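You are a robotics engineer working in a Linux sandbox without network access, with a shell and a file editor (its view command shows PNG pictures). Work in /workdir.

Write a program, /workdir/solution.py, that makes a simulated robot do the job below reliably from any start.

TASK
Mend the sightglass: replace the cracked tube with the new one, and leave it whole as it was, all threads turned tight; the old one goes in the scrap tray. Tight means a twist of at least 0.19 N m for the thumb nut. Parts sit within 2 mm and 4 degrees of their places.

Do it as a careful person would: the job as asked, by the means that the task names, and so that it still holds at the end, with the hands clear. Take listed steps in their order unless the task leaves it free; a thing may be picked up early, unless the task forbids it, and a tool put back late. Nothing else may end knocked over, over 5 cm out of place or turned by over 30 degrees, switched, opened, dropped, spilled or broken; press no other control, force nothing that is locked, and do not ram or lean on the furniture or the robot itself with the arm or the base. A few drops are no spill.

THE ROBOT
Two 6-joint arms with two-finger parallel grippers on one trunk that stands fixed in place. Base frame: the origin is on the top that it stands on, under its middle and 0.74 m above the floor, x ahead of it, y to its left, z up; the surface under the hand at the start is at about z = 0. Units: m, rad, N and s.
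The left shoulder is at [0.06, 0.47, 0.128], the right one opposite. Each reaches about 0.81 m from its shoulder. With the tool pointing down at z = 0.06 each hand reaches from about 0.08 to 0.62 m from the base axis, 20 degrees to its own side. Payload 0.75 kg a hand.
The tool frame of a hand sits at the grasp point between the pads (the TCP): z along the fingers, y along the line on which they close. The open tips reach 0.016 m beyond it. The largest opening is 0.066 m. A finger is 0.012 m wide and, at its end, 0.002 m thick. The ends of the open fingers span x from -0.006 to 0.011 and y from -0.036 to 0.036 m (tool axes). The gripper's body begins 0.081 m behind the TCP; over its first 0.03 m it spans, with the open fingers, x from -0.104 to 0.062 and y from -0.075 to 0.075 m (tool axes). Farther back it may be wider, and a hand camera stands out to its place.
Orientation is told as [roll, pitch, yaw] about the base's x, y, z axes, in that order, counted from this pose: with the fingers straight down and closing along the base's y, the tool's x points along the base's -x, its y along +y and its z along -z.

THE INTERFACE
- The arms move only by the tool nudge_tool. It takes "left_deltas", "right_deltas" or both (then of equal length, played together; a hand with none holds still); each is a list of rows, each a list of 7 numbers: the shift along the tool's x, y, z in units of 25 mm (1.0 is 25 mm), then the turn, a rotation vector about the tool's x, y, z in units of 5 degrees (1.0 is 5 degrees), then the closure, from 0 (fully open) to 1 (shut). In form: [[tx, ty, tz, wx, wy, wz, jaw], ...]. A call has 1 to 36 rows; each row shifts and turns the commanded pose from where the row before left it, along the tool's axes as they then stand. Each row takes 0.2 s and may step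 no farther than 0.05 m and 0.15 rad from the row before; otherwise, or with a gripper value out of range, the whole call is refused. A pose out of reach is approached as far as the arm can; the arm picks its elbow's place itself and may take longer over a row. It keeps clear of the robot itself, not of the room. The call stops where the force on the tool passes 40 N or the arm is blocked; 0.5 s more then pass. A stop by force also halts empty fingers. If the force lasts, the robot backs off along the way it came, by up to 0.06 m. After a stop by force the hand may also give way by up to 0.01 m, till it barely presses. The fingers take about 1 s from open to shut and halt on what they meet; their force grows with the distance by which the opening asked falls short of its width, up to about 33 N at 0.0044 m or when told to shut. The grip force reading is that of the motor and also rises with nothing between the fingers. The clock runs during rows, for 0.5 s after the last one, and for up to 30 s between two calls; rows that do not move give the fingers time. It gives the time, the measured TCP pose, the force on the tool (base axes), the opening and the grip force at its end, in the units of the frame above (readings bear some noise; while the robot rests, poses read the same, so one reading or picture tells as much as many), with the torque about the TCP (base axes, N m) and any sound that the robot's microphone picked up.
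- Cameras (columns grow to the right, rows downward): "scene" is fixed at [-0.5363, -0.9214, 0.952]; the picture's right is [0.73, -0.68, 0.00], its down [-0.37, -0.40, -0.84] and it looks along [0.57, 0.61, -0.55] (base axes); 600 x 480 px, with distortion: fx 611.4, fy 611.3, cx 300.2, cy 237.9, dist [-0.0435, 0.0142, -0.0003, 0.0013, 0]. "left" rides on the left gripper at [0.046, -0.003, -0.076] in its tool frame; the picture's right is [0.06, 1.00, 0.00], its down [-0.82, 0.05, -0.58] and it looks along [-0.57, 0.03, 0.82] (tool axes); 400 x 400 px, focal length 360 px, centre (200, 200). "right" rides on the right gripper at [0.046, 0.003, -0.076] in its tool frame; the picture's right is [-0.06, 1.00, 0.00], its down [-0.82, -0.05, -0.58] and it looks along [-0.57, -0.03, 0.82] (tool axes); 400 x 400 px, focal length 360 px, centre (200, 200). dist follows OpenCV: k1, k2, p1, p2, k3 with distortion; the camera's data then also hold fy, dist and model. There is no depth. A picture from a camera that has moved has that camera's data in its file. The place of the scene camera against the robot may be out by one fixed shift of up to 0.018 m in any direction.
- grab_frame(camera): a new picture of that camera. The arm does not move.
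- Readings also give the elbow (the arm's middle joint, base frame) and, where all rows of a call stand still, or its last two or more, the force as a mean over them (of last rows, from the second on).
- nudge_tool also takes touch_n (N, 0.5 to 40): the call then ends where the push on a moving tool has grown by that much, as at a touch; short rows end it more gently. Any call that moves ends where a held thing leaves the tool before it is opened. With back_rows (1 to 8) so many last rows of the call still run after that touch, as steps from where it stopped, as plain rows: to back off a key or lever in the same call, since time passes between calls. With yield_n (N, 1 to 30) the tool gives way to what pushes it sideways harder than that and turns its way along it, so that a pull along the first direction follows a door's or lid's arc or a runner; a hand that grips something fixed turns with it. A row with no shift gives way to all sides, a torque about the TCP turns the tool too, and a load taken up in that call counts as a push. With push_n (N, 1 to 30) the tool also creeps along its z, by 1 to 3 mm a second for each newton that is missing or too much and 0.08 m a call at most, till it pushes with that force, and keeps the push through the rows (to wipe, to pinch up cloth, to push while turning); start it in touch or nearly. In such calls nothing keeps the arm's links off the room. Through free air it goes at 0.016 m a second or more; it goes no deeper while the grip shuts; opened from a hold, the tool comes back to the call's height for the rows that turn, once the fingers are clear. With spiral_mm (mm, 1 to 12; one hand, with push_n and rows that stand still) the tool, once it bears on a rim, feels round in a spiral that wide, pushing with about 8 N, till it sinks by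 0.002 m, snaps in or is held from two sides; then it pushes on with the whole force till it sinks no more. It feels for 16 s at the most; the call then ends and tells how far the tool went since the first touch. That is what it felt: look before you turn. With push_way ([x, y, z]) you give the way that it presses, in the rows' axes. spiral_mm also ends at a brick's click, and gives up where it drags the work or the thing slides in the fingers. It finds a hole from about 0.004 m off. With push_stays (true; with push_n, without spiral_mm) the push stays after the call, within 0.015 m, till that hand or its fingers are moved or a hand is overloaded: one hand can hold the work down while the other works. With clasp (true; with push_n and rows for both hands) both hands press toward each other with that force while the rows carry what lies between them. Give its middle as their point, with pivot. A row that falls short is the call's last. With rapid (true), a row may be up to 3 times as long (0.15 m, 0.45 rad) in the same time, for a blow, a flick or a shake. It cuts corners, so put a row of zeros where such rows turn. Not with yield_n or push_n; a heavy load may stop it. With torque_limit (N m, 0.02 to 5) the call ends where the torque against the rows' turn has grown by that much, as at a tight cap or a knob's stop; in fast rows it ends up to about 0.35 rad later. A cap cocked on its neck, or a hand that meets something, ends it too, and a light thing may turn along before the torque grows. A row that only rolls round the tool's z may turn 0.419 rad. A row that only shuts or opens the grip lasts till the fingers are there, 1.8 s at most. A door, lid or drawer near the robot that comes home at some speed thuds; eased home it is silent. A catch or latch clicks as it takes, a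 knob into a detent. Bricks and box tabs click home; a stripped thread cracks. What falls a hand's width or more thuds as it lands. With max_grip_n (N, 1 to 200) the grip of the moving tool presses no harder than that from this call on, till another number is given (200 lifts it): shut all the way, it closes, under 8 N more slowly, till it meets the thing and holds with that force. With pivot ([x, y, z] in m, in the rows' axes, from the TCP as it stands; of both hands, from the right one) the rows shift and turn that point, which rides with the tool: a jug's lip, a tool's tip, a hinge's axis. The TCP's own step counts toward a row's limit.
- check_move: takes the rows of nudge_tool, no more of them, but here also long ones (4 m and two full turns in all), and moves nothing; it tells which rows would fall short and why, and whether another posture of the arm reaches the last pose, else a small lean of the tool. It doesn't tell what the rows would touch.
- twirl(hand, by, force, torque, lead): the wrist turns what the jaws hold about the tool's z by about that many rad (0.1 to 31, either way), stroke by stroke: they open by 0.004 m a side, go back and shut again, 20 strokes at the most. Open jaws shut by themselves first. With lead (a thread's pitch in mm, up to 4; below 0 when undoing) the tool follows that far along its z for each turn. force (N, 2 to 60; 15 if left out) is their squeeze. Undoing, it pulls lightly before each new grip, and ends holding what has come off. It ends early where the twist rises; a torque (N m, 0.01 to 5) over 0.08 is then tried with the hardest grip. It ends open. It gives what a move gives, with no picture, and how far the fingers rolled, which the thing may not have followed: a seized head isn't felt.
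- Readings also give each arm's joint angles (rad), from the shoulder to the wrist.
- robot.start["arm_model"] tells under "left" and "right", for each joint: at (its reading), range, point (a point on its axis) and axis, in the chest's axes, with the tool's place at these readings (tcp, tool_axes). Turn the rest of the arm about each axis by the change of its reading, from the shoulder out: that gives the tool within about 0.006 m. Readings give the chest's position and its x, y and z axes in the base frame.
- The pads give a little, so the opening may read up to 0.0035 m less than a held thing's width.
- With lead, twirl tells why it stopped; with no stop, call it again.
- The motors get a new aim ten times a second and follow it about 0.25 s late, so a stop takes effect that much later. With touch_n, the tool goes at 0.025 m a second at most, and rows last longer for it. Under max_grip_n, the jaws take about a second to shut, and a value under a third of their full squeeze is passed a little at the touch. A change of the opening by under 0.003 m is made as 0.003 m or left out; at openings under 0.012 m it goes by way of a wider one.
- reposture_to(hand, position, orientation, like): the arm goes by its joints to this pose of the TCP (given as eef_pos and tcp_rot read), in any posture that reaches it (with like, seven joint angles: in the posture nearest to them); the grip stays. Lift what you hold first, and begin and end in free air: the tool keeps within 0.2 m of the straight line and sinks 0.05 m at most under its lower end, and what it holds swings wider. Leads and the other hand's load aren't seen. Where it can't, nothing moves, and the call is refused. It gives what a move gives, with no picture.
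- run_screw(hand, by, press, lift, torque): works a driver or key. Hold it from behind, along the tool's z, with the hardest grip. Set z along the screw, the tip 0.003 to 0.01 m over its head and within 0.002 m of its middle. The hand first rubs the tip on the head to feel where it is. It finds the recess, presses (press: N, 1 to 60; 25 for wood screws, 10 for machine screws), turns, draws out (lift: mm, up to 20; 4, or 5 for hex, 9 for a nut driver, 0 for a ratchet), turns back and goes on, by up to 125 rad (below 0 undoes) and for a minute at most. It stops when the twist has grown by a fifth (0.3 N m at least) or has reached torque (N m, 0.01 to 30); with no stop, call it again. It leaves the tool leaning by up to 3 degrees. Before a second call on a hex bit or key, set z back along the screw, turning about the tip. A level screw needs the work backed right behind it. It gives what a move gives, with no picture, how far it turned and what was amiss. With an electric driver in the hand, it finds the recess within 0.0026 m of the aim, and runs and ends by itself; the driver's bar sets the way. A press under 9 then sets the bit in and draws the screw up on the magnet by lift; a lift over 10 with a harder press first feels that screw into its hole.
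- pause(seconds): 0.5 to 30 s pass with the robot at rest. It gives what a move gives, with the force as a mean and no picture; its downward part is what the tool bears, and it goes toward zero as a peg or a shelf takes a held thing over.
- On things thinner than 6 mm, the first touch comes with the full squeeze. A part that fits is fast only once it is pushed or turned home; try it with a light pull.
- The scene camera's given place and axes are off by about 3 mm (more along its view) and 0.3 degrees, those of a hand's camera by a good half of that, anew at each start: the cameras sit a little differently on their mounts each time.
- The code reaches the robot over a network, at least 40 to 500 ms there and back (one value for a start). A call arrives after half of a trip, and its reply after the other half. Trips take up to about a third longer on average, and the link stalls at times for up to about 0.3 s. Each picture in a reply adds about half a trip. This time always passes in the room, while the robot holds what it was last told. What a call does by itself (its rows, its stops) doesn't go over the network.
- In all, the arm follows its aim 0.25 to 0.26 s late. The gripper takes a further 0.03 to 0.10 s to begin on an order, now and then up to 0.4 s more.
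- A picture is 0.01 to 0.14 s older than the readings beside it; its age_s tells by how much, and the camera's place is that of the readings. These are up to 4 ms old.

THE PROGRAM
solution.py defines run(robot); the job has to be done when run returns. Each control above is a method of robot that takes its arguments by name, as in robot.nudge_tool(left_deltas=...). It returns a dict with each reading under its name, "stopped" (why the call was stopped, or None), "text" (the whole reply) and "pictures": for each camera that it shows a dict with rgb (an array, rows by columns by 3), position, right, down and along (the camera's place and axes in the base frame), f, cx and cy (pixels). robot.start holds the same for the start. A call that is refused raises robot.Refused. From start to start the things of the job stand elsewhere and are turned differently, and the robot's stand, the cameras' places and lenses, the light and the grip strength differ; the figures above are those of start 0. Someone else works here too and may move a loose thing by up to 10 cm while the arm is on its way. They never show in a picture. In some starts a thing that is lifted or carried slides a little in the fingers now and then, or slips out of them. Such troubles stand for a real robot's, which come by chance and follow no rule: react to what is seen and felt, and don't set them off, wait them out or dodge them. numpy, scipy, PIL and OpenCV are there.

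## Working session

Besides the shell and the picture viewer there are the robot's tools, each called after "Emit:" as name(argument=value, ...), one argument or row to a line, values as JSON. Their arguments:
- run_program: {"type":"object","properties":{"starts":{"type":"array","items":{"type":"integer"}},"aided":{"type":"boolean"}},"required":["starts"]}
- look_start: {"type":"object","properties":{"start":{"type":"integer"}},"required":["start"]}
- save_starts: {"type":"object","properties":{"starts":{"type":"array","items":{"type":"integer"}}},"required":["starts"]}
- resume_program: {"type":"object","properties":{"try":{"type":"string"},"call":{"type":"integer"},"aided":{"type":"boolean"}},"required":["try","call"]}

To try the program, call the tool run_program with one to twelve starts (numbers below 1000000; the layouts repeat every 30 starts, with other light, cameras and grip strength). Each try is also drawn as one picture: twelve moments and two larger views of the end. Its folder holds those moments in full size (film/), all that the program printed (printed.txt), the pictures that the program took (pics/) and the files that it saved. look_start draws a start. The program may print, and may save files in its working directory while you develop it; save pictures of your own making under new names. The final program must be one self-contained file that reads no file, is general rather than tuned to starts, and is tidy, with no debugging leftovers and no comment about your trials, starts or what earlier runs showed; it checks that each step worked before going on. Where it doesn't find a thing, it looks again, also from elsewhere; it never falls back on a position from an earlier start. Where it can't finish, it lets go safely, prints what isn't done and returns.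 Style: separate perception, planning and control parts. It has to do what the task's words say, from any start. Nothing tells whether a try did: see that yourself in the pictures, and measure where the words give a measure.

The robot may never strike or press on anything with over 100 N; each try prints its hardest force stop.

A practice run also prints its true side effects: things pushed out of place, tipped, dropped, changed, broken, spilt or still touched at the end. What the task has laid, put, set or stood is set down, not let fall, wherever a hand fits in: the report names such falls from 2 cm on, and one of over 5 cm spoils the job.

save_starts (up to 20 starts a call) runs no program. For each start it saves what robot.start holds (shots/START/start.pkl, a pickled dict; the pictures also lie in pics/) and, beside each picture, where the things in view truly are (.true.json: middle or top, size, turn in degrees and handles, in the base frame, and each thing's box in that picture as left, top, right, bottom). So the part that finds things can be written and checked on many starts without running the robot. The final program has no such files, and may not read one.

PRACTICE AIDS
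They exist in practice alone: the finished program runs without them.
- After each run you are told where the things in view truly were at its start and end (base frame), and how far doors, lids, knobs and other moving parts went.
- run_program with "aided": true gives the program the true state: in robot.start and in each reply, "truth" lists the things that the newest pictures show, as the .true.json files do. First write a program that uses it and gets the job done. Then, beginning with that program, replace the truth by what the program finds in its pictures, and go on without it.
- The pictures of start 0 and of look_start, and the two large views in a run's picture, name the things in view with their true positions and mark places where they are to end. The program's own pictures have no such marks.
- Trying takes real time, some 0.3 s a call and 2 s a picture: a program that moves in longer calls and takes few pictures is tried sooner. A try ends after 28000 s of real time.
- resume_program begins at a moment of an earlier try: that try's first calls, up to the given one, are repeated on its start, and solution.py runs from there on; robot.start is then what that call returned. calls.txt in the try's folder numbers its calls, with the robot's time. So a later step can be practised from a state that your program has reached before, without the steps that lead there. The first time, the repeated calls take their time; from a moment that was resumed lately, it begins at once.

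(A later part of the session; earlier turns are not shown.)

View /tmp/m276.png

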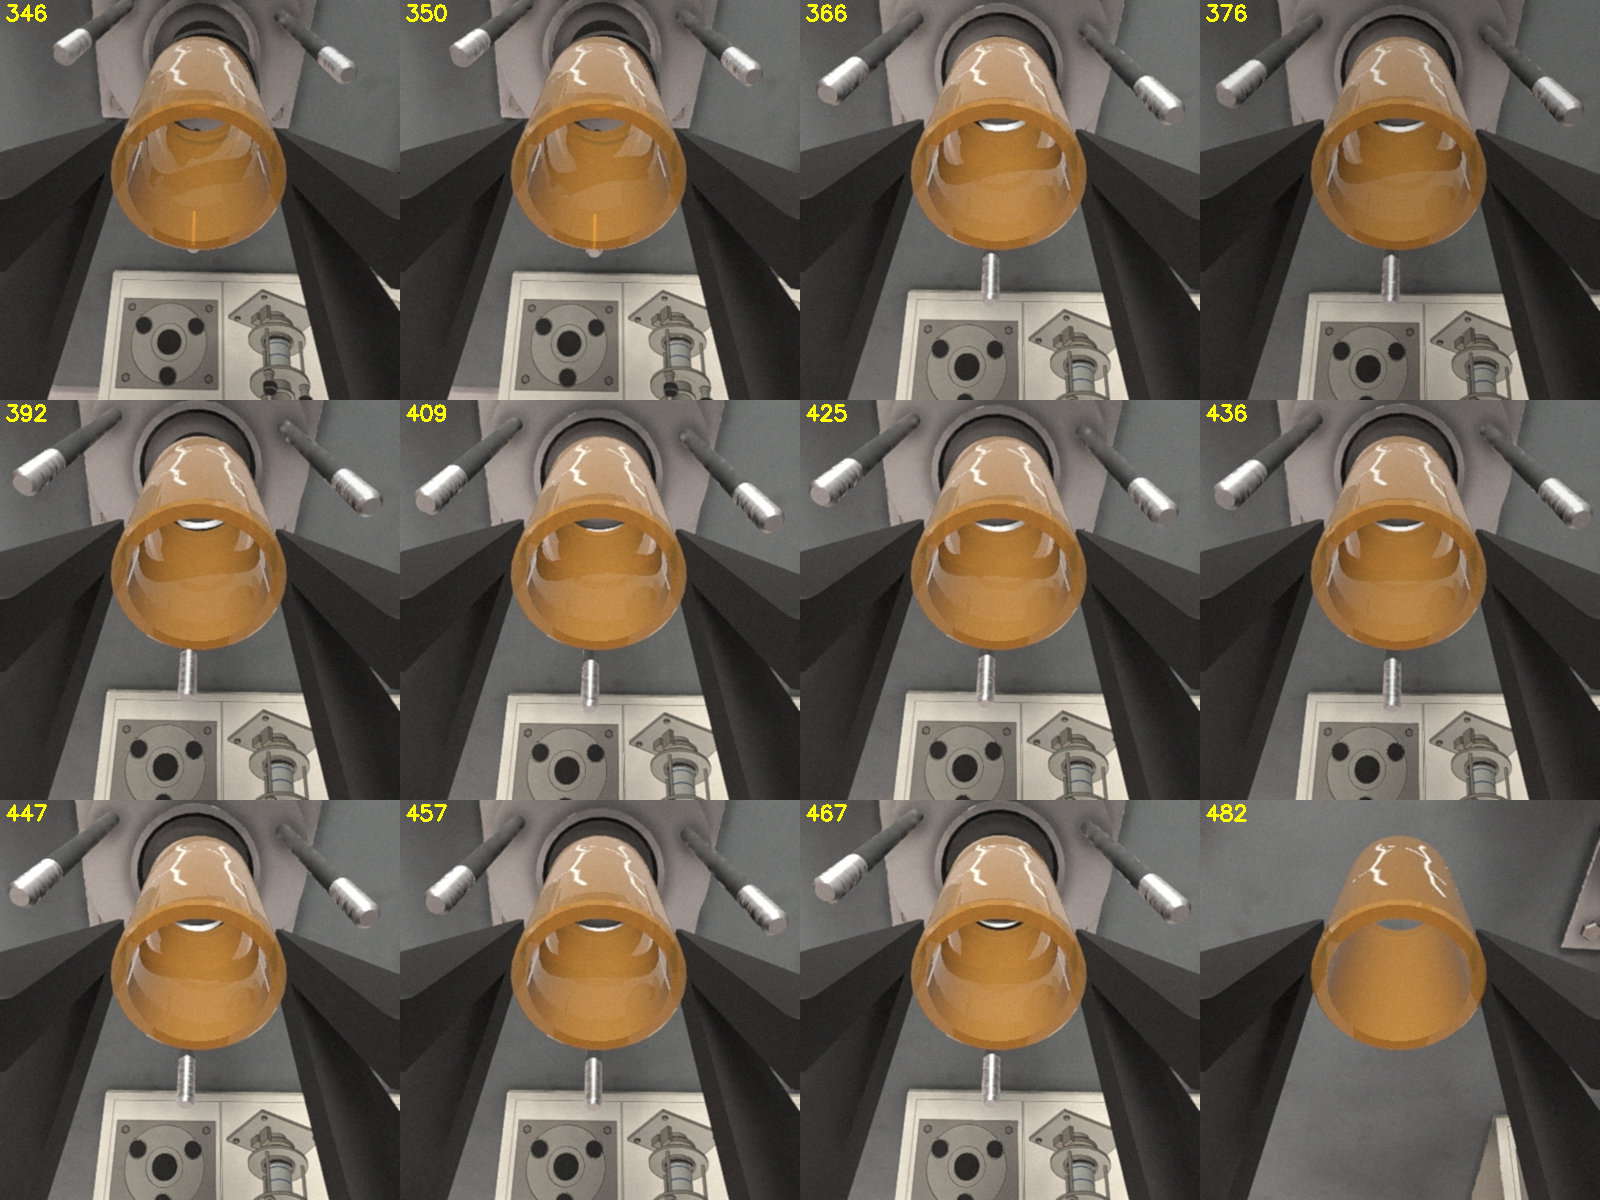

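```bash
cd /workdir; cat src/20_parts.py; cat src/35_finding.py
```

```text
# --------------------------------------------------------------------------------------
# The parts. Each has its origin in the middle of its foot.
# --------------------------------------------------------------------------------------

THIRDS = np.arange(3) * 120 * DEG
ROD_PLACES = [0.044 * direction(angle) for angle in THIRDS]
NUT_SEAT, THREAD_START, ROD_TOP, PITCH = 0.146, 0.152, 0.160, 0.001
TRAY_FLOOR = 0.004


def polygon(corners, contrast=0):
    return Shape(lines=[(corners[k - 1], corners[k], contrast) for k in range(len(corners))])


def box(half_x, half_y, top):
    corners = [(x * half_x, y * half_y, top) for x, y in ((1, 1), (-1, 1), (-1, -1), (1, -1))]
    block = np.r_[np.eye(3), -np.eye(3)[:2]], np.array([half_x, half_y, top, half_x, half_y])
    return polygon(corners) + Shape(blocks=[block])


def nut_shape():
    knob, stem, foot, neck, top = 0.0125, 0.0075, 0.009, 0.0225, 0.036
    return Shape([(0, 0, 0, 0.012, neck, top), (0, 0, 0, stem, 0, neck), (0, 0, 0, foot, 0, 0.003)],
                 [(0, 0, 0.012, top, 1), (0, 0, knob, neck, 1), (0, 0, foot, 0.002, 0)],
                 [(0, 0, knob, 0.024, 0.035, 1), (0, 0, stem, 0.004, neck, 0)])


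def flange_shape():
    bore, lip, rim = 0.0173, 0.0252, 0.0539
    return Shape([(0, 0, bore, rim, 0.005, 0.011), (0, 0, bore, 0.0193, 0.011, 0.030),
                  (0, 0, bore, lip, 0.030, 0.0337)],
                 [(0, 0, rim, 0.011, 0), (0, 0, rim, 0.005, 0), (0, 0, lip, 0.0337, 0),
                  (0, 0, bore, 0.0337, 1)]
                 + [(x, y, 0.0034, 0.011, 0) for x, y, _ in ROD_PLACES])


def stand_shape():
    rim, rod, shelf = 0.0539, 0.0029, 0.0594
    rods = Shape([(x, y, 0, rod, shelf, ROD_TOP) for x, y, _ in ROD_PLACES],
                 [(x, y, rod, ROD_TOP - 0.0003, 0) for x, y, _ in ROD_PLACES],
                 [(x, y, rod, shelf, ROD_TOP, 0) for x, y, _ in ROD_PLACES])
    return rods + box(0.0601, 0.0697, 0.006) + Shape(
        [(0, 0, 0, rim, 0.0535, shelf), (0, 0, 0, 0.02, 0, 0.0535)], [(0, 0, rim, shelf, 0)])


def seal_shapes():
    """A seal with its lip up, and one with its lip down."""
    hole, skirt, outer, lip, top = 0.0179, 0.0225, 0.025, 0.003, 0.011
    wall = Shape([(0, 0, skirt, outer, 0, top)], [(0, 0, outer, top, 0), (0, 0, outer, 0, 0)])
    lip_up, lip_down = (
        Shape([(0, 0, hole, outer, z, z + lip)], [(0, 0, hole, z + lip, 0), (0, 0, hole, z, 0)])
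        for z in (top - lip, 0))
    return wall + lip_up, wall + lip_down + Shape(circles=[(0, 0, skirt, top, 0)])


def tube_shape(clear):
    inner, outer, top = 0.0183, 0.0219, 0.0755
    rings = [(0, 0, outer, z, BLUE_LINE) for z in (0.0147, 0.038, 0.0623)]
    mouth = [(0, 0, inner, top, 0)]
    return Shape([(0, 0, inner, outer, 0, top)],
                 [(0, 0, outer, top, 0), (0, 0, outer, 0, 0)] + (rings if clear else mouth),
                 [(0, 0, outer, 0, top, 0)], opaque=not clear)


def leaflet_shape():
    half, front, ridge, top = 0.21, -0.096, 0.055, 0.265
    face = np.array([0, -top, ridge - front]) / np.hypot(top, ridge - front)
    normals = np.array([face, (1, 0, 0), (-1, 0, 0), (0, 1, 0), (0, 0, 1)])
    corners = [(-half, front, 0.004), (half, front, 0.004), (half, ridge, top), (-half, ridge, top)]
    offsets = np.array([face @ corners[0], half, half, -front, top])
    return polygon(corners) + Shape(blocks=[(normals, offsets)])


NUT, FLANGE, STAND = nut_shape(), flange_shape(), stand_shape()
NEW_TUBE, OLD_TUBE = tube_shape(True), tube_shape(False)
UPPER_SEAL, UPTURNED_SEAL = seal_shapes()
LOWER_SEAL = Shape([(0, 0, 0.0225, 0.025, 0, 0.011)])
TRAY, LEAFLET = box(0.0746, 0.0597, 0.036), leaflet_shape()
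MAST = Shape([(0, 0, 0, 0.047, 0, 0.05), (0, 0, 0, 0.033, 0, 0.11)]
             + [(0.023 - z / 3, 0, 0, 0.025, z, z + 0.05) for z in np.arange(0.11, 0.5, 0.05)])
BELL = Shape([(0, 0, 0, 0.032, 0, 0.032)])
ARM_BASE = Shape([(0, 0, 0, 0.10, 0, 0.02), (0, 0, 0, 0.062, 0, 0.18)])

# How a part lies that has toppled: its top toward x, and the place to grip it over the origin.
ON_ITS_SIDE = {shape: pose((0, 0, z), rot((0, angle * DEG, 0))) @ pose((0, 0, -grip))
               for shape, z, angle, grip in ((NUT, 0.0135, 81, 0.029), (NEW_TUBE, 0.022, 90, 0.038),
                                             (OLD_TUBE, 0.022, 90, 0.038))}

# The outline of one finger as its camera sees it, in tool axes, from its gripping face.
FINGER = np.array([[17.3, 23.8, -30.0], [8.2, 3.1, 16.5], [8.2, 0.0, 16.5],
                   [-1.5, 0.0, 16.5], [-21.7, 5.7, -40.0]]) * MM
FINGER_TIP = 0.0165
PADS = np.array([0, 0, FINGER_TIP / 2])
JAW_TRAVEL = 0.066


def finger_outlines(opening):
    return [FINGER * (1, side, 1) + (0, side * opening / 2, 0) for side in (-1, 1)]


def fingers_shape(opening):
    return Shape(lines=[(outline[k], outline[k + 1], 0)
                        for outline in finger_outlines(opening) for k in (0, 2, 3)])


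def hand_hull(opening):
    """Points on the fingers and under the gripper's body, in tool axes."""
    tip = np.linspace((8, 3, 16), (-2, 3, 16), 5)
    root = np.linspace((25, 45, -81), (-36, 45, -81), 5)
    finger = np.linspace(tip, root, 12).reshape(-1, 3) * MM + (0, opening / 2, 0)
    return np.concatenate([finger, finger * (1, -1, 1),
                           grid((-0.021, 0, -0.081), (0.083, 0.075), 0.015),
                           grid((-0.025, 0, -0.115), (0.105, 0.075), 0.03)])


def swept_hull(opening):
    """Points on the hand and in the space that it comes through, with a margin round its body."""
    body = [grid((-0.021, 0, -z), (0.091, 0.084), 0.014) for z in np.arange(0.081, 0.2, 0.014)]
    return np.concatenate([hand_hull(opening), hand_hull(opening) - (0, 0, 0.09), *body])


class Part(Body):
    """A thing that the hands handle, with the way it is gripped.

    The TCP stands height above its foot and offset from its axis, in tool axes. The jaws
    come down with the given opening and read between the two widths when they hold it.
    """

    GRIPS = {NUT: (0.039, (0, 0, 0), 0.036, (0.0215, 0.0275)),
             FLANGE: (0.036, (0, 0, 0), 0.066, (0.0453, 0.0513)),
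             NEW_TUBE: (0.075, (0, 0, 0), 0.058, (0.0397, 0.0457)),
             OLD_TUBE: (0.075, (0, 0, 0), 0.056, (0.0397, 0.0457)),
             UPPER_SEAL: (0.023, (-0.0033, 0.0215, 0), 0.022, (0.004, 0.01))}

    def __init__(self, name, shape, T):
        super().__init__(shape, T)
        self.name = name
        self.height, self.offset, self.opening = self.GRIPS[shape][:3]
        self.hold, self.upturned = None, False

    @property
    def widths(self):
        """An upturned seal offers the fingers only its thin skirt."""
        return (0.0006, 0.01) if self.upturned else self.GRIPS[self.shape][3]

    def fills(self, opening):
        return self.widths[0] < opening < self.widths[1]

    @property
    def toppled(self):
        return tilt(self.T) > 45 * DEG

    def settle_at(self, T):
        """Take on the pose T, or one that looks the same and is turned less from the last."""
        if tilt(T) < 45 * DEG:
            alike = [T @ upright(0, 0, 0, turn) for turn in THIRDS]
        else:
            side = ON_ITS_SIDE[self.shape]
            turns = [0] if self.shape is NUT else [0, np.pi]
            alike = [T @ inverse(side) @ upright(0, 0, 0, turn) @ side for turn in turns]
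        self.T = min(alike, key=lambda T: np.linalg.norm(gap(self.T, T)[3:]))

    def same_turn(self, T):
        """The heading of the hand for holding the part at T just as it last held it."""
        return heading(T @ inverse(self.hold))

    def grip_pose(self, yaw, T=None, lean=0.0):
        """The tool's pose for gripping the part where it is, or where it would be at T."""
        middle = apply(self.T if T is None else T, (0, 0, self.height))
        leaning = pose(PADS, rot((0, lean, 0))) @ pose(-PADS)
        return pointing_down(middle, yaw) @ leaning @ pose(self.offset)

    def side_grips(self, T, grips):
        """The tool's poses for gripping the part on its side at T, for each turn and lean."""
        side = ON_ITS_SIDE[self.shape]
        middle = apply(T, (0, 0, -side[0, 3] / side[0, 2]))
        return [pointing_down(middle, heading(T) + turn) @ pose(axes=rot((0, lean, 0)))
                @ pose(-PADS) for turn, lean in grips]

    def held_pose(self, yaw, T):
        """The tool's pose, turned to yaw, that holds the part upright at T."""
        tool = inverse(self.hold)
        return upright(*T[:3, 3], yaw - heading(tool)) @ tool


class Glass:
    """The sight glass and the parts that sit in it."""

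    SEATS = {OLD_TUBE: 0.061, NEW_TUBE: 0.061, UPPER_SEAL: 0.129, FLANGE: 0.136}

    def __init__(self, stand, tube=OLD_TUBE):
        self.stand = Body(STAND, stand)
        self.lower_seal = Body(LOWER_SEAL, raised(stand, 0.058))
        self.tube = Part("cracked tube", tube, raised(stand, self.SEATS[tube]))
        self.upper_seal = Part("upper seal", UPPER_SEAL, raised(stand, self.SEATS[UPPER_SEAL]))
        self.flange = Part("top flange", FLANGE, raised(stand, self.SEATS[FLANGE]))
        self.nuts = [Part("thumb nut", NUT, stand @ pose(place + (0, 0, NUT_SEAT)))
                     for place in ROD_PLACES]
        self.rod_yaws = heading(stand) + THIRDS
        self.seated = [self.tube, self.upper_seal, self.flange, *self.nuts]

    def seat(self, part):
        """Where a part belongs; for a nut, where it meets the thread of its rod."""
        if part.shape is NUT:
            return self.stand.T @ pose(ROD_PLACES[self.nuts.index(part)] + (0, 0, THREAD_START))
        if part.shape is UPPER_SEAL:
            return pose(apply(self.tube.T, (0, 0, self.SEATS[UPPER_SEAL] - self.SEATS[NEW_TUBE])))
        return self.home(part)

    def home(self, part):
        """Where a part is to end."""
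        if part.shape is NUT:
            return at_height(self.seat(part), NUT_SEAT)
        return raised(self.stand.T, self.SEATS[part.shape])

    def bodies(self):
        return [self.stand, self.lower_seal, *self.seated]

    def remove(self, part):
        self.seated.remove(part)

    def add(self, part):
        self.seated.append(part)


# --------------------------------------------------------------------------------------
# Perception: searching pictures for things
# --------------------------------------------------------------------------------------

TABLE_CELLS = (61, 101)
TABLE = grid((0.15, 0.1, 0), (0.3, 0.5), 0.01)
SURE = 0.5
AMBER, RED, BLUE = (18, 48), (-20, 15), (200, 240)


def outline_scores(view, edges, bodies, places):
    """How well the edges agree with the bodies, when these are shifted to each place."""
    scores = np.zeros(len(places))
    tile = 0.3 * np.linalg.norm(places - view.T[:3, 3], axis=1).min()
    tiles = np.floor((places[:, :2] - places[:, :2].min(0)) / tile) @ (1, 1000)
    for key in np.unique(tiles):
        members = np.flatnonzero(tiles == key)
        middle = places[members].mean(0)
        if view.local(middle)[2] < 0.03:
            continue
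        moved = [Body(body.shape, pose(middle) @ body.T) for body in bodies]
        outlines = [Outline(view, body, moved, spacing=7.0, clipped=False) for body in moved]
        points = np.concatenate([apply(o.body.T, o.own) for o in outlines])
        layers = np.concatenate([edges.layers(o.normals, o.contrast) for o in outlines])
        rows, columns = view.index(points + (places[members] - middle)[:, None])
        scores[members] = (edges.maps[layers, rows, columns] * view.clear[rows, columns]).mean(1)
    return scores


def search(views, build, places, turns=(np.eye(3),), count=3, blur=1.5, apart=0.015):
    """The best few poses, from places and turns, for the bodies that build makes of a pose."""
    if not len(places):
        return []
    maps = [EdgeMap(view, blur) for view in views]
    scores = np.array([sum(outline_scores(view, edges, build(pose(axes=turn)), places)
                           for view, edges in zip(views, maps)) for turn in turns])
    best, found = scores.max(0), []
    for _ in range(count):
        k = best.argmax()
        found.append((best[k], pose(places[k], turns[scores[:, k].argmax()])))
        best[np.linalg.norm(places - places[k], axis=1) < apart] = -np.inf
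    return found


def surest(bodies, least=SURE):
    """The body that the pictures support best, or None if none is supported well enough."""
    return max((body for body in bodies if body.support > least),
               key=lambda body: body.support, default=None)


def yaws(first, last, step):
    return [rot((0, 0, yaw * DEG)) for yaw in np.arange(first, last, step)]


def coloured_places(view, hues, z, count=3, width=0.0):
    """Where the largest patches of a strong colour, and of some width, lie at height z."""
    hsv = cv2.cvtColor(cv2.GaussianBlur(view.rgb, (0, 0), 0.8), cv2.COLOR_RGB2HSV).astype(float)
    mask = ((2 * hsv[..., 0] - hues[0]) % 360 < hues[1] - hues[0]) & (hsv[..., 1] > 110)
    labels, _ = ndimage.label(ndimage.binary_closing(mask & (hsv[..., 2] > 35), iterations=2))
    sizes, places = np.bincount(labels.ravel(), minlength=2)[1:], []
    for k in np.argsort(-sizes)[:10]:
        if sizes[k] >= 8:
            place = view.on_plane(np.array(ndimage.center_of_mass(labels == k + 1))[::-1], z)
            across = np.sqrt(sizes[k]) * view.local(place)[2] / view.focal[0]
            if np.hypot(*place[:2]) < 0.8 and across > width:
                places.append(place * (1, 1, 0))
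    return places[:count]


def bare_table(views, things, centre):
    """For each place of TABLE, how far round it some view shows nothing but plain table."""
    bare = np.zeros(len(TABLE), bool)
    for view in views:
        seen, at = in_sight(view, TABLE + (0, 0, MM), things), view.index(TABLE)
        sample = seen & (np.linalg.norm(TABLE - centre, axis=1) < 0.3)
        if sample.sum() > 50:
            colour = cv2.GaussianBlur(view.tone, (0, 0), 1.0)[at]
            ratio = colour / np.median(colour[sample], axis=0)
            edge = np.sqrt((view.gx ** 2 + view.gy ** 2).mean(2))[at]
            plain = (abs(ratio.mean(1) - 1) < 0.15) & (np.ptp(ratio, axis=1) < 0.05) & (edge < 3)
            bare |= seen & plain
    bare = ndimage.median_filter(bare.reshape(TABLE_CELLS[::-1]), 3)
    return 0.01 * ndimage.distance_transform_edt(np.pad(bare, 1))[1:-1, 1:-1].ravel()


def in_sight(view, points, screens):
    seen = view.shows(points)
    for screen in screens:
        back = inverse(screen.T)
        seen &= ~screen.shape.hides(apply(back, points), apply(back, view.T[:3, 3]))
    return seen


def find_on_table(views, shape, places, screens, toppled=False):
    """Bodies of this shape that may stand, or lie toppled, at one of the places."""
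    def build(T):
        return [Body(shape, T @ rest)]

    rest, turns = (ON_ITS_SIDE[shape], yaws(0, 360, 10)) if toppled else (np.eye(4), [np.eye(3)])
    middles = places + apply(rest, shape.hull()).mean(0)
    places = places[np.any([in_sight(view, middles, screens) for view in views], axis=0)]
    found = []
    for _, T in search(views, build, places, turns, blur=1.2, apart=0.02):
        body = build(T)[0]
        body.spread = spread((3 * MM, 3 * MM, MM), (0.2 * DEG, 0.2 * DEG, 5 * DEG * toppled))
        fit(views, [body], 5.0 if toppled else 3.0, screens=screens)
        if shape is FLANGE:
            turns = [body.T[:3, :3] @ turn for turn in yaws(-60, 60, 2)]
            body.T = search(views, build, body.T[None, :3, 3], turns, count=1, blur=1.0)[0][1]
            body.spread[5] = 3 * DEG
            fit(views, [body], 2.0, screens=screens)
        whole = min(len(Outline(view, body, clipped=False).own) for view in views)
        if body.points > 0.55 * whole:
            found.append(body)
    return found


def find_on_glass(views, part, glass, rise):
    """A body where the part has fallen onto the glass, up to rise above its home; or None."""
    floor = glass.home(part)[2, 3]
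    level = grid(at_height(glass.stand.T, floor)[:3, 3], 0.05, 2 * MM)
    places = np.concatenate([level + (0, 0, z) for z in np.linspace(0, rise, 4)])
    for twin in glass.seated:
        if twin.shape is part.shape:
            places = places[np.linalg.norm(places[:, :2] - twin.T[:2, 3], axis=1) > 0.022]
    found = []
    for _, T in search(views, lambda T: [Body(part.shape, T)], places, [glass.stand.T[:3, :3]]):
        found.append(Body(part.shape, T, spread(3 * MM, (8 * DEG, 8 * DEG, 3 * DEG))))
        fit(views, found[-1:], 8.0, screens=glass.bodies())
    return surest([body for body in found if -4 * MM < body.T[2, 3] - floor < rise + 4 * MM], 0.55)


def glass_guesses(view):
    """Poses at which a view may show the sight glass, told by its amber tube."""
    places = [grid(place, 0.05, 0.004) for place in coloured_places(view, AMBER, 0.1)]
    places = np.concatenate([np.zeros((0, 3)), *places])
    return [T for _, T in search([view], lambda T: Glass(T).bodies(), places, yaws(0, 360, 5), 2)]


def find_large(views, shape, places, turns, screens, blur):
    """The surest body of this shape at one of the places and turns, or None."""
    found = []
    for _, T in search(views, lambda T: [Body(shape, T)], places, turns, 5, blur, apart=0.04):
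        body = Body(shape, T, spread((0.01, 0.01, MM), (0, 0, 3 * DEG)))
        fit(views, [body], 8.0, screens=screens)
        found.append(Body(shape, upright(*body.T[:2, 3], 0, heading(body.T))))
        found[-1].support = body.support * min(1, body.points / 40)
    return surest(found, 0.45)


def find_leaflet(views, screens):
    places = grid((0.45, 0.2, 0), (0.2, 0.4), 0.008)
    return find_large(views, LEAFLET, places, yaws(-150, -29, 3), screens, 3.0)


def find_tray(views, screens):
    places = [grid(place, 0.08, 0.004) for view in views
              for place in coloured_places(view, RED, 0.02, 1)]
    places = np.concatenate([np.zeros((0, 3)), *places])
    for screen in screens:
        if not isinstance(screen, Part):
            places = places[screen.shape.distance(apply(inverse(screen.T), places)) > 0.045]
    return find_large(views, TRAY, places, yaws(0, 180, 4), screens, 2.0)


def holds_amber(view, tray):
    """Whether the amber of the cracked tube shows within the tray."""
    return any(np.all(np.abs(apply(inverse(tray.T), place)[:2]) < (0.06, 0.045))
               for place in coloured_places(view, AMBER, 0.035, width=0.025))


def find_bell(views, screens):
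    """The blue bell, which is no part of the job but is about the size of a seal; or None."""
    for view in views:
        for place in coloured_places(view, BLUE, 0.018, width=0.035):
            if in_sight(view, place[None] + (0, 0, 0.018), screens):
                return Body(BELL, pose(place))
    return None


def find_hold(view, part):
    """How a part sits in the fingers, between which it may have slid."""
    def build(T):
        return [Body(part.shape, T @ pose(-PADS) @ part.hold)]

    places = grid(0, (0.006, 0.012), MM)[:, [0, 2, 1]] + PADS + (0, 0, 0.004)
    turns = [rot((0, angle * DEG, 0)) for angle in range(-4, 5, 2)]
    guesses = [build(T)[0] for _, T in search([view], build, places, turns, blur=2.0, apart=0.003)]
    unmoved = Body(part.shape, part.hold)
    for body in (unmoved, *guesses):
        slack = 1 if body is unmoved else 3
        body.spread = spread((slack * MM, MM, 0.8 * slack * MM),
                             (0.4 * DEG, 0.4 * slack * DEG, 3 * DEG * (part.shape is FLANGE)))
        fit([view], [body], 5.0)
    best = max(guesses, key=lambda body: body.support)
    return best.T if best.support > unmoved.support + 0.04 else unmoved.T


def seal_clings(view, tube):
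    """Whether a dark ring stands out on either side of the tube's foot."""
    eye = apply(inverse(tube.T), view.T[:3, 3])
    for side in (-1, 1):
        arc = direction(np.arctan2(eye[1], eye[0]) + side * np.arange(76, 94, 2) * DEG)
        ring = min(view.shade(apply(tube.T, r * arc + (0, 0, z)))
                   for r in (0.0235, 0.025) for z in (0.007, 0.001, -0.005))
        if ring < 0.5 * view.shade(apply(tube.T, 0.033 * arc)):
            return True
    return False


def seat_is_empty(view, seal, tube):
    """Whether light metal shows, past the lifted tube, where the black lower seal belongs."""
    eye = apply(inverse(seal.T), view.T[:3, 3])
    front = np.arctan2(eye[1], eye[0])
    arc, flanks = (direction(front + np.array(angles) * DEG)
                   for angles in (range(-44, 45, 4), (-100, -90, -80, 80, 90, 100)))
    rings = [apply(seal.T, r * arc + (0, 0, 0.003)) for r in (0.0205, 0.022, 0.0235)]
    rings = [ring[in_sight(view, ring, [tube])] for ring in rings]
    darkest = min((view.shade(ring) for ring in rings if len(ring) > 2), default=0)
    return darkest > 0.33 * view.shade(apply(seal.T, 0.042 * flanks))
```

```bash
cd /workdir; cat src/50_arm.py; cat dev/devtools.py
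```

```text
# --------------------------------------------------------------------------------------
# Control: the arm's kinematics, its calibration and friction-aware motion
# --------------------------------------------------------------------------------------

class Dropped(Exception):
    """The hand has lost what it held."""


class Chain:
    """Nominal kinematics of one arm, from the robot's own description."""

    def __init__(self, model, chest):
        self.used = [k for k, axis in enumerate(model["axis"]) if np.linalg.norm(axis) > 0.5]
        axes = np.array(model["axis"])[self.used]
        self.axes = axes / np.linalg.norm(axes, axis=1)[:, None]
        self.points = np.array(model["point"])[self.used] + chest
        self.home = np.array(model["at"])[self.used]
        self.low, self.high = np.array(model["range"])[self.used].T
        self.tool = pose(np.add(model["tcp"], chest), orthonormal(model["tool_axes"]).T)
        self.swing_sense, self.roll_sense = np.sign(self.axes[[0, 5], 2])

    def frames(self, q):
        T, axes, points = np.eye(4), [], []
        for axis, point, angle in zip(self.axes, self.points, q - self.home):
            axes.append(T[:3, :3] @ axis)
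            points.append(apply(T, point))
            R = rot(axis * angle)
            T = T @ pose(point - R @ point, R)
        return T @ self.tool, np.array(axes), np.array(points)

    def forward(self, q):
        return self.frames(q)[0]

    def solve(self, goal, q, forward=None):
        """Joint angles near q that put the tool at goal, or None."""
        for _ in range(40):
            T, axes, points = self.frames(q)
            miss = gap(forward(q) if forward else T, goal)
            if np.abs(miss).max() < 1e-5:
                return q if np.all((q > self.low) & (q < self.high)) else None
            J = np.c_[np.cross(axes, T[:3, 3] - points), axes].T
            step = J.T @ np.linalg.solve(J @ J.T + 1e-6 * np.eye(6), miss)
            q = q + step * min(1.0, 0.4 / np.abs(step).max())
        return None


class Calibration:
    """Where the camera truly is at given joint readings, learnt from views of the stand.

    The unknowns are an offset for each joint, the sag of shoulder and elbow under their
    load, the camera's seat on the hand, and the place of the stand.
    """

    PRIOR = np.r_[np.array([1.2, 0.8, 0.8, 2.5, 2.5, 3.5]) * DEG, 0.02, 0.02,
                  [1.0 * MM] * 3, [0.2 * DEG] * 3, 0.012, 0.012, 1.5 * DEG]
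    SCATTER = spread(0.35 * MM, 0.1 * DEG)

    def __init__(self, chain, mount):
        self.chain, self.mount = chain, mount
        self.restart(np.eye(4))

    def restart(self, stand):
        self.stand_guess = np.r_[stand[:2, 3], heading(stand)]
        self.anchor = None
        self.x = np.zeros(len(self.PRIOR))
        self.sightings = []

    def own_camera(self, q, x):
        v = x * self.PRIOR
        points = self.chain.frames(q)[2]
        levers = np.linalg.norm(points[4, :2] - points[1:3, :2], axis=1) - (0.37, 0.3)
        offsets = v[:6] + np.r_[0, v[6:8] * levers, 0, 0, 0]
        return self.chain.forward(q + offsets) @ displaced(self.mount, v[8:14])

    def camera(self, q):
        """The camera's pose; with an anchor, in the frame in which the stand is there."""
        T = self.own_camera(q, self.x)
        return T if self.anchor is None else self.anchor @ inverse(self.own_stand(self.x)) @ T

    def roll_offset(self):
        return self.x[5] * self.PRIOR[5]

    def tool(self, q):
        return self.camera(q) @ inverse(self.mount)

    def own_stand(self, x):
        place = self.stand_guess + (x * self.PRIOR)[14:]
        return upright(place[0], place[1], 0, place[2])

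    def stand(self):
        return self.own_stand(self.x) if self.anchor is None else self.anchor

    def add(self, q, view):
        """Take in a view whose pose was fitted to the stand."""
        stand = self.stand()
        turn = np.kron(np.eye(2), stand[:3, :3])
        covariance = np.linalg.inv(turn.T @ view.information @ turn + np.eye(6))
        weight = np.linalg.inv(np.linalg.cholesky(covariance + np.diag(self.SCATTER ** 2)))
        self.sightings.append((q, inverse(stand) @ view.T, weight))
        trust = np.ones(len(self.sightings))
        for _ in range(3):
            self.x = least_squares(lambda x: np.r_[x, (self.misses(x) * trust[:, None]).ravel()],
                                   self.x, rounds=1)[0]
            trust = (1 + (self.misses(self.x) ** 2).sum(1) / 20) ** -0.5

    def misses(self, x):
        back = inverse(self.own_stand(x))
        return np.array([weight @ gap(seen, back @ self.own_camera(q, x))
                         for q, seen, weight in self.sightings])


class Hand:
    """One arm with its gripper and camera, commanded in true poses.

    A joint stands still until its aim leads it by the width of its friction band, so the
    aims that are sent lead each joint by that much in the way that it has to go.
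    """

    BAND = np.array([2.5, 17.0, 6.5, 2.5, 4.5, 4.0]) * MM
    SLACK = np.array([0.6, 1.5, 1.0, 2.0, 2.0, 3.0]) * MM
    SAG = np.array([0.0, 8.0, 0.0, 0.0, 0.0, 0.0]) * MM
    STIFFNESS = np.array([80.0, 85.0, 130.0, 15.0, 35.0, 10.0])
    DRAG = 4.0
    TORQUE_BIAS = np.array([0.0, 0.4, 0.15, 0.0, 0.0, 0.0])

    def __init__(self, robot, side):
        self.robot, self.side = robot, side
        start = robot.start
        self.chain = Chain(start["arm_model"][side], np.array(start["chest position"]))
        self.jaw = 0.0
        self.note(start)
        self.lead = np.zeros(6)
        self.pressing = False
        self.load = None
        picture = start["pictures"][side]
        self.given_mount = inverse(self.read_pose()) @ camera_pose(picture)
        self.calibration = Calibration(self.chain, self.given_mount)

    # ---- readings

    def note(self, reply):
        self.reply = reply
        q = np.array(self.reading("joint angles"))[self.chain.used]
        finer = self.chain.solve(self.read_pose(), q)
        self.q = finer if finer is not None and np.abs(finer - q).max() < 0.02 else q
        return reply

    def reading(self, name):
        return self.reply[f"{self.side}_{name}"]

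    def read_pose(self):
        R = Rotation.from_euler("xyz", self.reading("tcp_rot")).as_matrix()
        return pose(self.reading("eef_pos"), R @ FINGERS_DOWN)

    @property
    def T(self):
        return self.calibration.tool(self.q)

    @property
    def opening(self):
        return self.reading("width")

    @property
    def force(self):
        return self.reply.get(f"{self.side}_mean force", self.reading("contact_force"))

    def hull(self):
        """Points on the hand, and on its load or where its fingers are bound for, in tool axes."""
        if self.load:
            return np.r_[hand_hull(self.opening), apply(self.load.hold, self.load.shape.hull())]
        return np.r_[hand_hull(self.opening), hand_hull((1 - self.jaw) * JAW_TRAVEL)]

    def felt_lead(self):
        """How far each joint's aim leads it, judged by the motors' torque."""
        _, axes, points = self.chain.frames(self.q)
        torque = np.r_[np.cross(axes[:3], points[4] - points[:3]) @ self.force,
                       axes[3:] @ self.reading("ft_torque")]
        return (self.TORQUE_BIAS - torque) / self.STIFFNESS

    # ---- pictures

    def picture(self):
        return self.robot.grab_frame(camera=self.side)["pictures"][self.side]

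    def view(self, picture=None, spread=None):
        view = View(picture or self.picture(), self.calibration.camera(self.q), spread)
        view.mask_fingers(self.T, self.opening)
        if self.load:
            self.load.T = self.T @ self.load.hold
        return view

    def find_mount(self, picture):
        """Learn the camera's seat on the hand from the fingers in a picture."""
        view = View(picture, self.given_mount, spread(1.6 * MM, 0.17 * DEG))
        fingers = [Body(fingers_shape(self.opening), np.eye(4))]
        align_roughly(view, fingers, view, 30, scales=(0.94, 0.97, 1.0, 1.03, 1.06))
        fit([view], fingers, anchors={view: self.given_mount})
        self.calibration.mount = view.T
        return fingers[0].support

    # ---- motion

    def joints_for(self, goal, q=None):
        return self.chain.solve(goal, self.q if q is None else q, self.calibration.tool)

    def aim(self, q, lead):
        return self.chain.forward(q + lead - self.SAG)

    def rows(self, aims):
        rows = []
        for a, b in zip(aims, aims[1:]):
            step = inverse(a) @ b
            rows.append([*(step[:3, 3] / 0.025).tolist(),
                         *(rotvec(step[:3, :3]) / (5 * DEG)).tolist(), float(self.jaw)])
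        return rows

    def send(self, rows, **options):
        """Play rows; False if they were stopped or fell short."""
        reply = self.note(self.robot.nudge_tool(**{f"{self.side}_deltas": rows}, **options))
        done = not reply["stopped"] and "out of reach" not in reply["text"]
        if not done:
            self.lead, self.pressing = self.felt_lead(), False
        load = self.load
        if load and (self.opening < load.widths[0] / 3 or "left the tool" in reply["text"]):
            self.load = None
            raise Dropped
        return done

    def still(self, count):
        return [[0, 0, 0, 0, 0, 0, self.jaw]] * count

    def follow(self, path, rest=0, **options):
        """Go through joint positions, one for each row; False if the move was stopped."""
        q, lead = self.q, self.lead if self.pressing else np.clip(self.lead, -self.BAND, self.BAND)
        self.pressing = False
        needed = np.abs(np.array(path) - q).max(0) > self.SLACK
        aims = [self.aim(q, lead)]
        for target in path:
            lead = np.where(needed, np.sign(target - q) * self.BAND, lead - (target - q))
            q = target
            last, step = aims[-1], gap(aims[-1], self.aim(q, lead))
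            n = int(max(np.linalg.norm(step[:3]) / 0.049, np.linalg.norm(step[3:]) / 0.149)) + 1
            aims += [displaced(last, step * (k + 1) / n) for k in range(n)]
        rows = self.rows(aims) + self.still(rest)
        for k in range(0, len(rows), 36):
            if not self.send(rows[k:k + 36], **options):
                return False
        self.lead = lead + q - self.q
        return True

    def bearing(self, T):
        return np.arctan2(*(T[:2, 3] - self.chain.points[0, :2])[::-1])

    def radius(self, T):
        return np.linalg.norm(T[:2, 3] - self.chain.points[0, :2])

    def roll_at(self, T):
        """How far the last joint has turned the hand at T, about the vertical."""
        offset = self.chain.roll_sense * self.calibration.roll_offset()
        return wrapped(heading(T) - self.bearing(T) - offset)

    def stations(self, start, goal, step, turn):
        """Poses from start to goal, round the arm's base and the way that the wrist can turn."""
        base = self.chain.points[0] * (1, 1, 0)
        swing = wrapped(self.bearing(goal) - self.bearing(start))
        spin = self.roll_at(goal) - self.roll_at(start)
        swung = pose(base, rot((0, 0, -swing))) @ pose(-base) @ goal
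        way = gap(start, displaced(swung, np.r_[0, 0, 0, 0, 0, -spin]))
        length = np.hypot(np.linalg.norm(way[:3]), swing * self.radius(start))
        angle = np.hypot(spin + swing, np.linalg.norm(way[3:]))
        n = int(np.ceil(max(length / step, angle / turn, 1)))
        return [pose(base, rot((0, 0, swing * f))) @ pose(-base)
                @ displaced(displaced(start, way * f), np.r_[0, 0, 0, 0, 0, spin * f])
                for f in np.arange(1, n + 1) / n]

    def drawn_in(self, T, radius):
        """T, brought toward the arm's base till it is no farther out than radius."""
        return pose(min(0, radius - self.radius(T)) * direction(self.bearing(T))) @ T

    def path(self, goals, step=0.025):
        """Joint positions, one for each row, that lead through the goals; None if out of reach."""
        start, q, path = self.T, self.q, []
        for goal in goals:
            for T in self.stations(start, goal, step, 0.131):
                q = self.joints_for(T, q)
                if q is None:
                    return None
                path.append(q)
            start = goal
        return path

    def through(self, goals, step=0.025, **options):
        path = self.path(goals, step)
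        if path is None:
            raise Unreachable(f"the {self.side} hand cannot reach that far")
        return self.follow(path, **options)

    def move(self, goal, step=0.025, **options):
        return self.through([goal], step, **options)

    def reaches(self, T, spare):
        """Whether the tool can stand at T with that angle to spare in every joint."""
        chain = self.chain
        q = self.joints_for(T, np.r_[chain.swing_sense * self.bearing(T), 0.0, 1.5, 0.0, 1.64,
                                     chain.roll_sense * self.roll_at(T)])
        return q is not None and np.all(np.minimum(q - chain.low, chain.high - q) > spare)

    def objections(self, path):
        """What the robot has against a path: it will not let the arm meet the robot itself."""
        path = path[::-len(path) // 35][::-1]
        aims = [self.aim(self.q, self.lead)] + [self.aim(q, 0) for q in path]
        try:
            text = self.robot.check_move(**{f"{self.side}_deltas": self.rows(aims)})["text"]
        except self.robot.Refused:
            return True
        return "short" in text

    def keeps_clear(self, T, margin):
        """Whether the tool can go down to T, and by margin beyond, without meeting the robot."""
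        above = [self.drawn_in(at_height(end, max(0.2, T[2, 3])), 0.28) for end in (self.T, T)]
        beyond = raised(self.drawn_in(T, self.radius(T) - margin / 2), -margin)
        path = self.path([*above, at_height(T, above[1][2, 3]), T, beyond], 0.05)
        return path is not None and not self.objections(path)

    def relax(self):
        """Take the aim back to where the arm is, so that it presses on nothing."""
        lead = self.lead if self.pressing else np.clip(self.lead, -self.BAND, self.BAND)
        self.lead, self.pressing = np.zeros(6), False
        self.send(self.rows([self.aim(self.q, lead), self.aim(self.q, self.lead)]))

    def roll(self, angle, step=0.415, rest=0, **options):
        """Turn the last joint to angle; False if the turn was stopped."""
        by = angle - self.q[5]
        n = int(np.ceil(abs(by) / step))
        rows = [[0, 0, 0, 0, 0, float(-by / n / (5 * DEG)), self.jaw]] * n
        return self.send(self.still(1) + rows + self.still(rest), **options)

    def descend(self, goal, within=0.6 * MM):
        """Come down on goal in stages, so that the joints keep their way while they correct.

        False if something is in the way.
        """
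        stages = [raised(goal, height * MM) for height in (14, 7, 3)]
        for stage in [T for T in stages if T[2, 3] < self.T[2, 3] - MM] + [goal]:
            if not self.move(stage, step=0.008, rest=3) or self.push() > 12:
                return False
        for _ in range(5):
            miss = gap(self.T, goal)
            level = abs(miss[2]) < 1.2 * MM
            if level and np.linalg.norm(miss[:2]) < within:
                break
            aim = at_height(goal, self.T[2, 3]) if level else goal
            if not self.move(aim, rest=3) or self.push() > 12:
                return False
        return True

    def push(self):
        """The force with which the hand bears down, once it has been moving down."""
        return self.force[2] - self.DRAG

    def press(self, goal, force, step=1.5 * MM):
        """Go down in short steps till the hand bears force (True) or is at goal (False)."""
        z = self.T[2, 3]
        while self.T[2, 3] > goal[2, 3] and z > goal[2, 3] - 8 * MM:
            z -= step
            self.move(at_height(goal, z), rest=2)
            self.pressing = True
            if self.push() > force:
                return True
        return False

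    def grip(self, opening, **options):
        self.jaw = float(np.clip(1 - opening / JAW_TRAVEL, 0, 1))
        self.send([[0, 0, 0, 0, 0, 0, self.jaw]] * 2, **options)
        return self.opening


# ---------------- dev tools ----------------
import pickle, json, sys, os, time
np.set_printoptions(precision=2, suppress=True, linewidth=220)
class Log:
    def __init__(s,robot,replay=None):
        s._r=robot; s.start=robot.start; s.Refused=robot.Refused; s.n=0; s.t=0; s.old=[]
        if replay:
            L=readlog('/workdir/runs/'+replay[0]); s.start=L[0][2]; s.old=L[1:replay[1]+1]
        s.truth=s.start.get('truth')
        s._f=open('log.pkl','wb'); s.note('start',{},s.start)
    def note(s,name,k,r):
        pickle.dump((name,k,r),s._f); s._f.flush()
    def __getattr__(s,name):
        def f(**k):
            if s.n<len(s.old):
                n0,k0,r=s.old[s.n]
                if n0!=name: raise RuntimeError('replay differs at %d: %s %s'%(s.n+1,n0,name))
            else:
                try: r=getattr(s._r,name)(**k)
                except s.Refused as e: r=dict(refused=str(e))
            s.n+=1; s.note(name,k,r)
            if 'refused' in r: raise s.Refused(r['refused'])
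            s.truth=r.get('truth',s.truth); s.t=r.get('t',s.t); return r
        return f
def readlog(d):
    f=open(d+'/log.pkl','rb'); o=[]
    while True:
        try: o.append(pickle.load(f))
        except EOFError: return o
_out=None; _log=None
def say(*a):
    global _out
    if _out is None: _out=open('say.txt','w')
    print('[%s]'%(_log.n if _log else ''),*a,file=_out,flush=True)
def extra(r): return [l for l in r['text'].split('\n') if not l.startswith(('left_','right_','t:','chest','left joints','right joints'))]
def show(h,tag='',goal=None):
    r=h.reply; T=h.T
    say(tag,'t',r['t'],'p',T[:3,3]*1e3,'yaw %.1f tilt %.1f'%(heading(T)/DEG,tilt(T)/DEG),'' if goal is None else 'miss %s'%(gap(goal,T)*np.r_[[1e3]*3,[1/DEG]*3]),'w',h.opening,'g',h.reading('grasp_force'),'F',h.reading('contact_force'),'T',h.reading('ft_torque'),r['stopped'] or '',extra(r) or '')
def truths(log,names=('nut','flange','seal','tube')):
    return '; '.join('%s %s y%s t%s'%(t['name'],t['centre'],t['yaw'],t['tilt']) for t in log.truth if any(n in t['name'] for n in names) and 'centre' in t)
def overlay(view,bodies,sc=1.5):
    im=cv2.resize(view.rgb,None,fx=sc,fy=sc,interpolation=cv2.INTER_CUBIC); im=(255*(im/255.)**0.7).astype(np.uint8)
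    for b in bodies:
        o=Outline(view,b,bodies)
        if not len(o.own): continue
        o.search(5); w=o.match(1.0)[1]
        for u,k in zip(o.pixels,w): cv2.circle(im,tuple(np.round((u+.5)*sc-.5).astype(int).tolist()),1,(0,255,0) if k>.5 else (255,0,0),-1)
    return im
def save(ims,path,cols=3):
    h=max(i.shape[0] for i in ims);w=max(i.shape[1] for i in ims); W=np.zeros((h*((len(ims)+cols-1)//cols),w*min(cols,len(ims)),3),np.uint8)
    for k,i in enumerate(ims): W[k//cols*h:k//cols*h+i.shape[0],k%cols*w:k%cols*w+i.shape[1]]=i
    cv2.imwrite(path,W[...,::-1])
class _P(pickle.Pickler):
    def persistent_id(s,o):
        if isinstance(o,Log): return ('robot',)
        if isinstance(o,type) and globals().get(o.__name__) is o and o.__module__==Log.__module__: return ('g',o.__name__)
        if isinstance(o,(Shape,)) or type(o).__name__=='Kind':
            for n,v in list(globals().items()):
                if v is o: return ('g',n)
class _U(pickle.Unpickler):
    def persistent_load(s,p): return s.robot if p[0]=='robot' else globals()[p[1]]
def checkpoint(robot,state,tag=''):
    _P(open('ck_%d.pkl'%robot.n,'wb')).dump((robot.start,state)); say('CHECKPOINT',robot.n,tag)
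def restore(robot,run,n):
    u=_U(open('/workdir/runs/%s/ck_%d.pkl'%(run,n),'rb')); u.robot=robot; start,state=u.load()
    if robot is not None: robot.start=start; robot.n=n
    state[0].bench.__dict__.setdefault('snags',[])
    for t in [*state[0].bench.things,state[0].new_tube]:
        if isinstance(t,Part): t.__dict__.setdefault('upturned',False)
    return state
```

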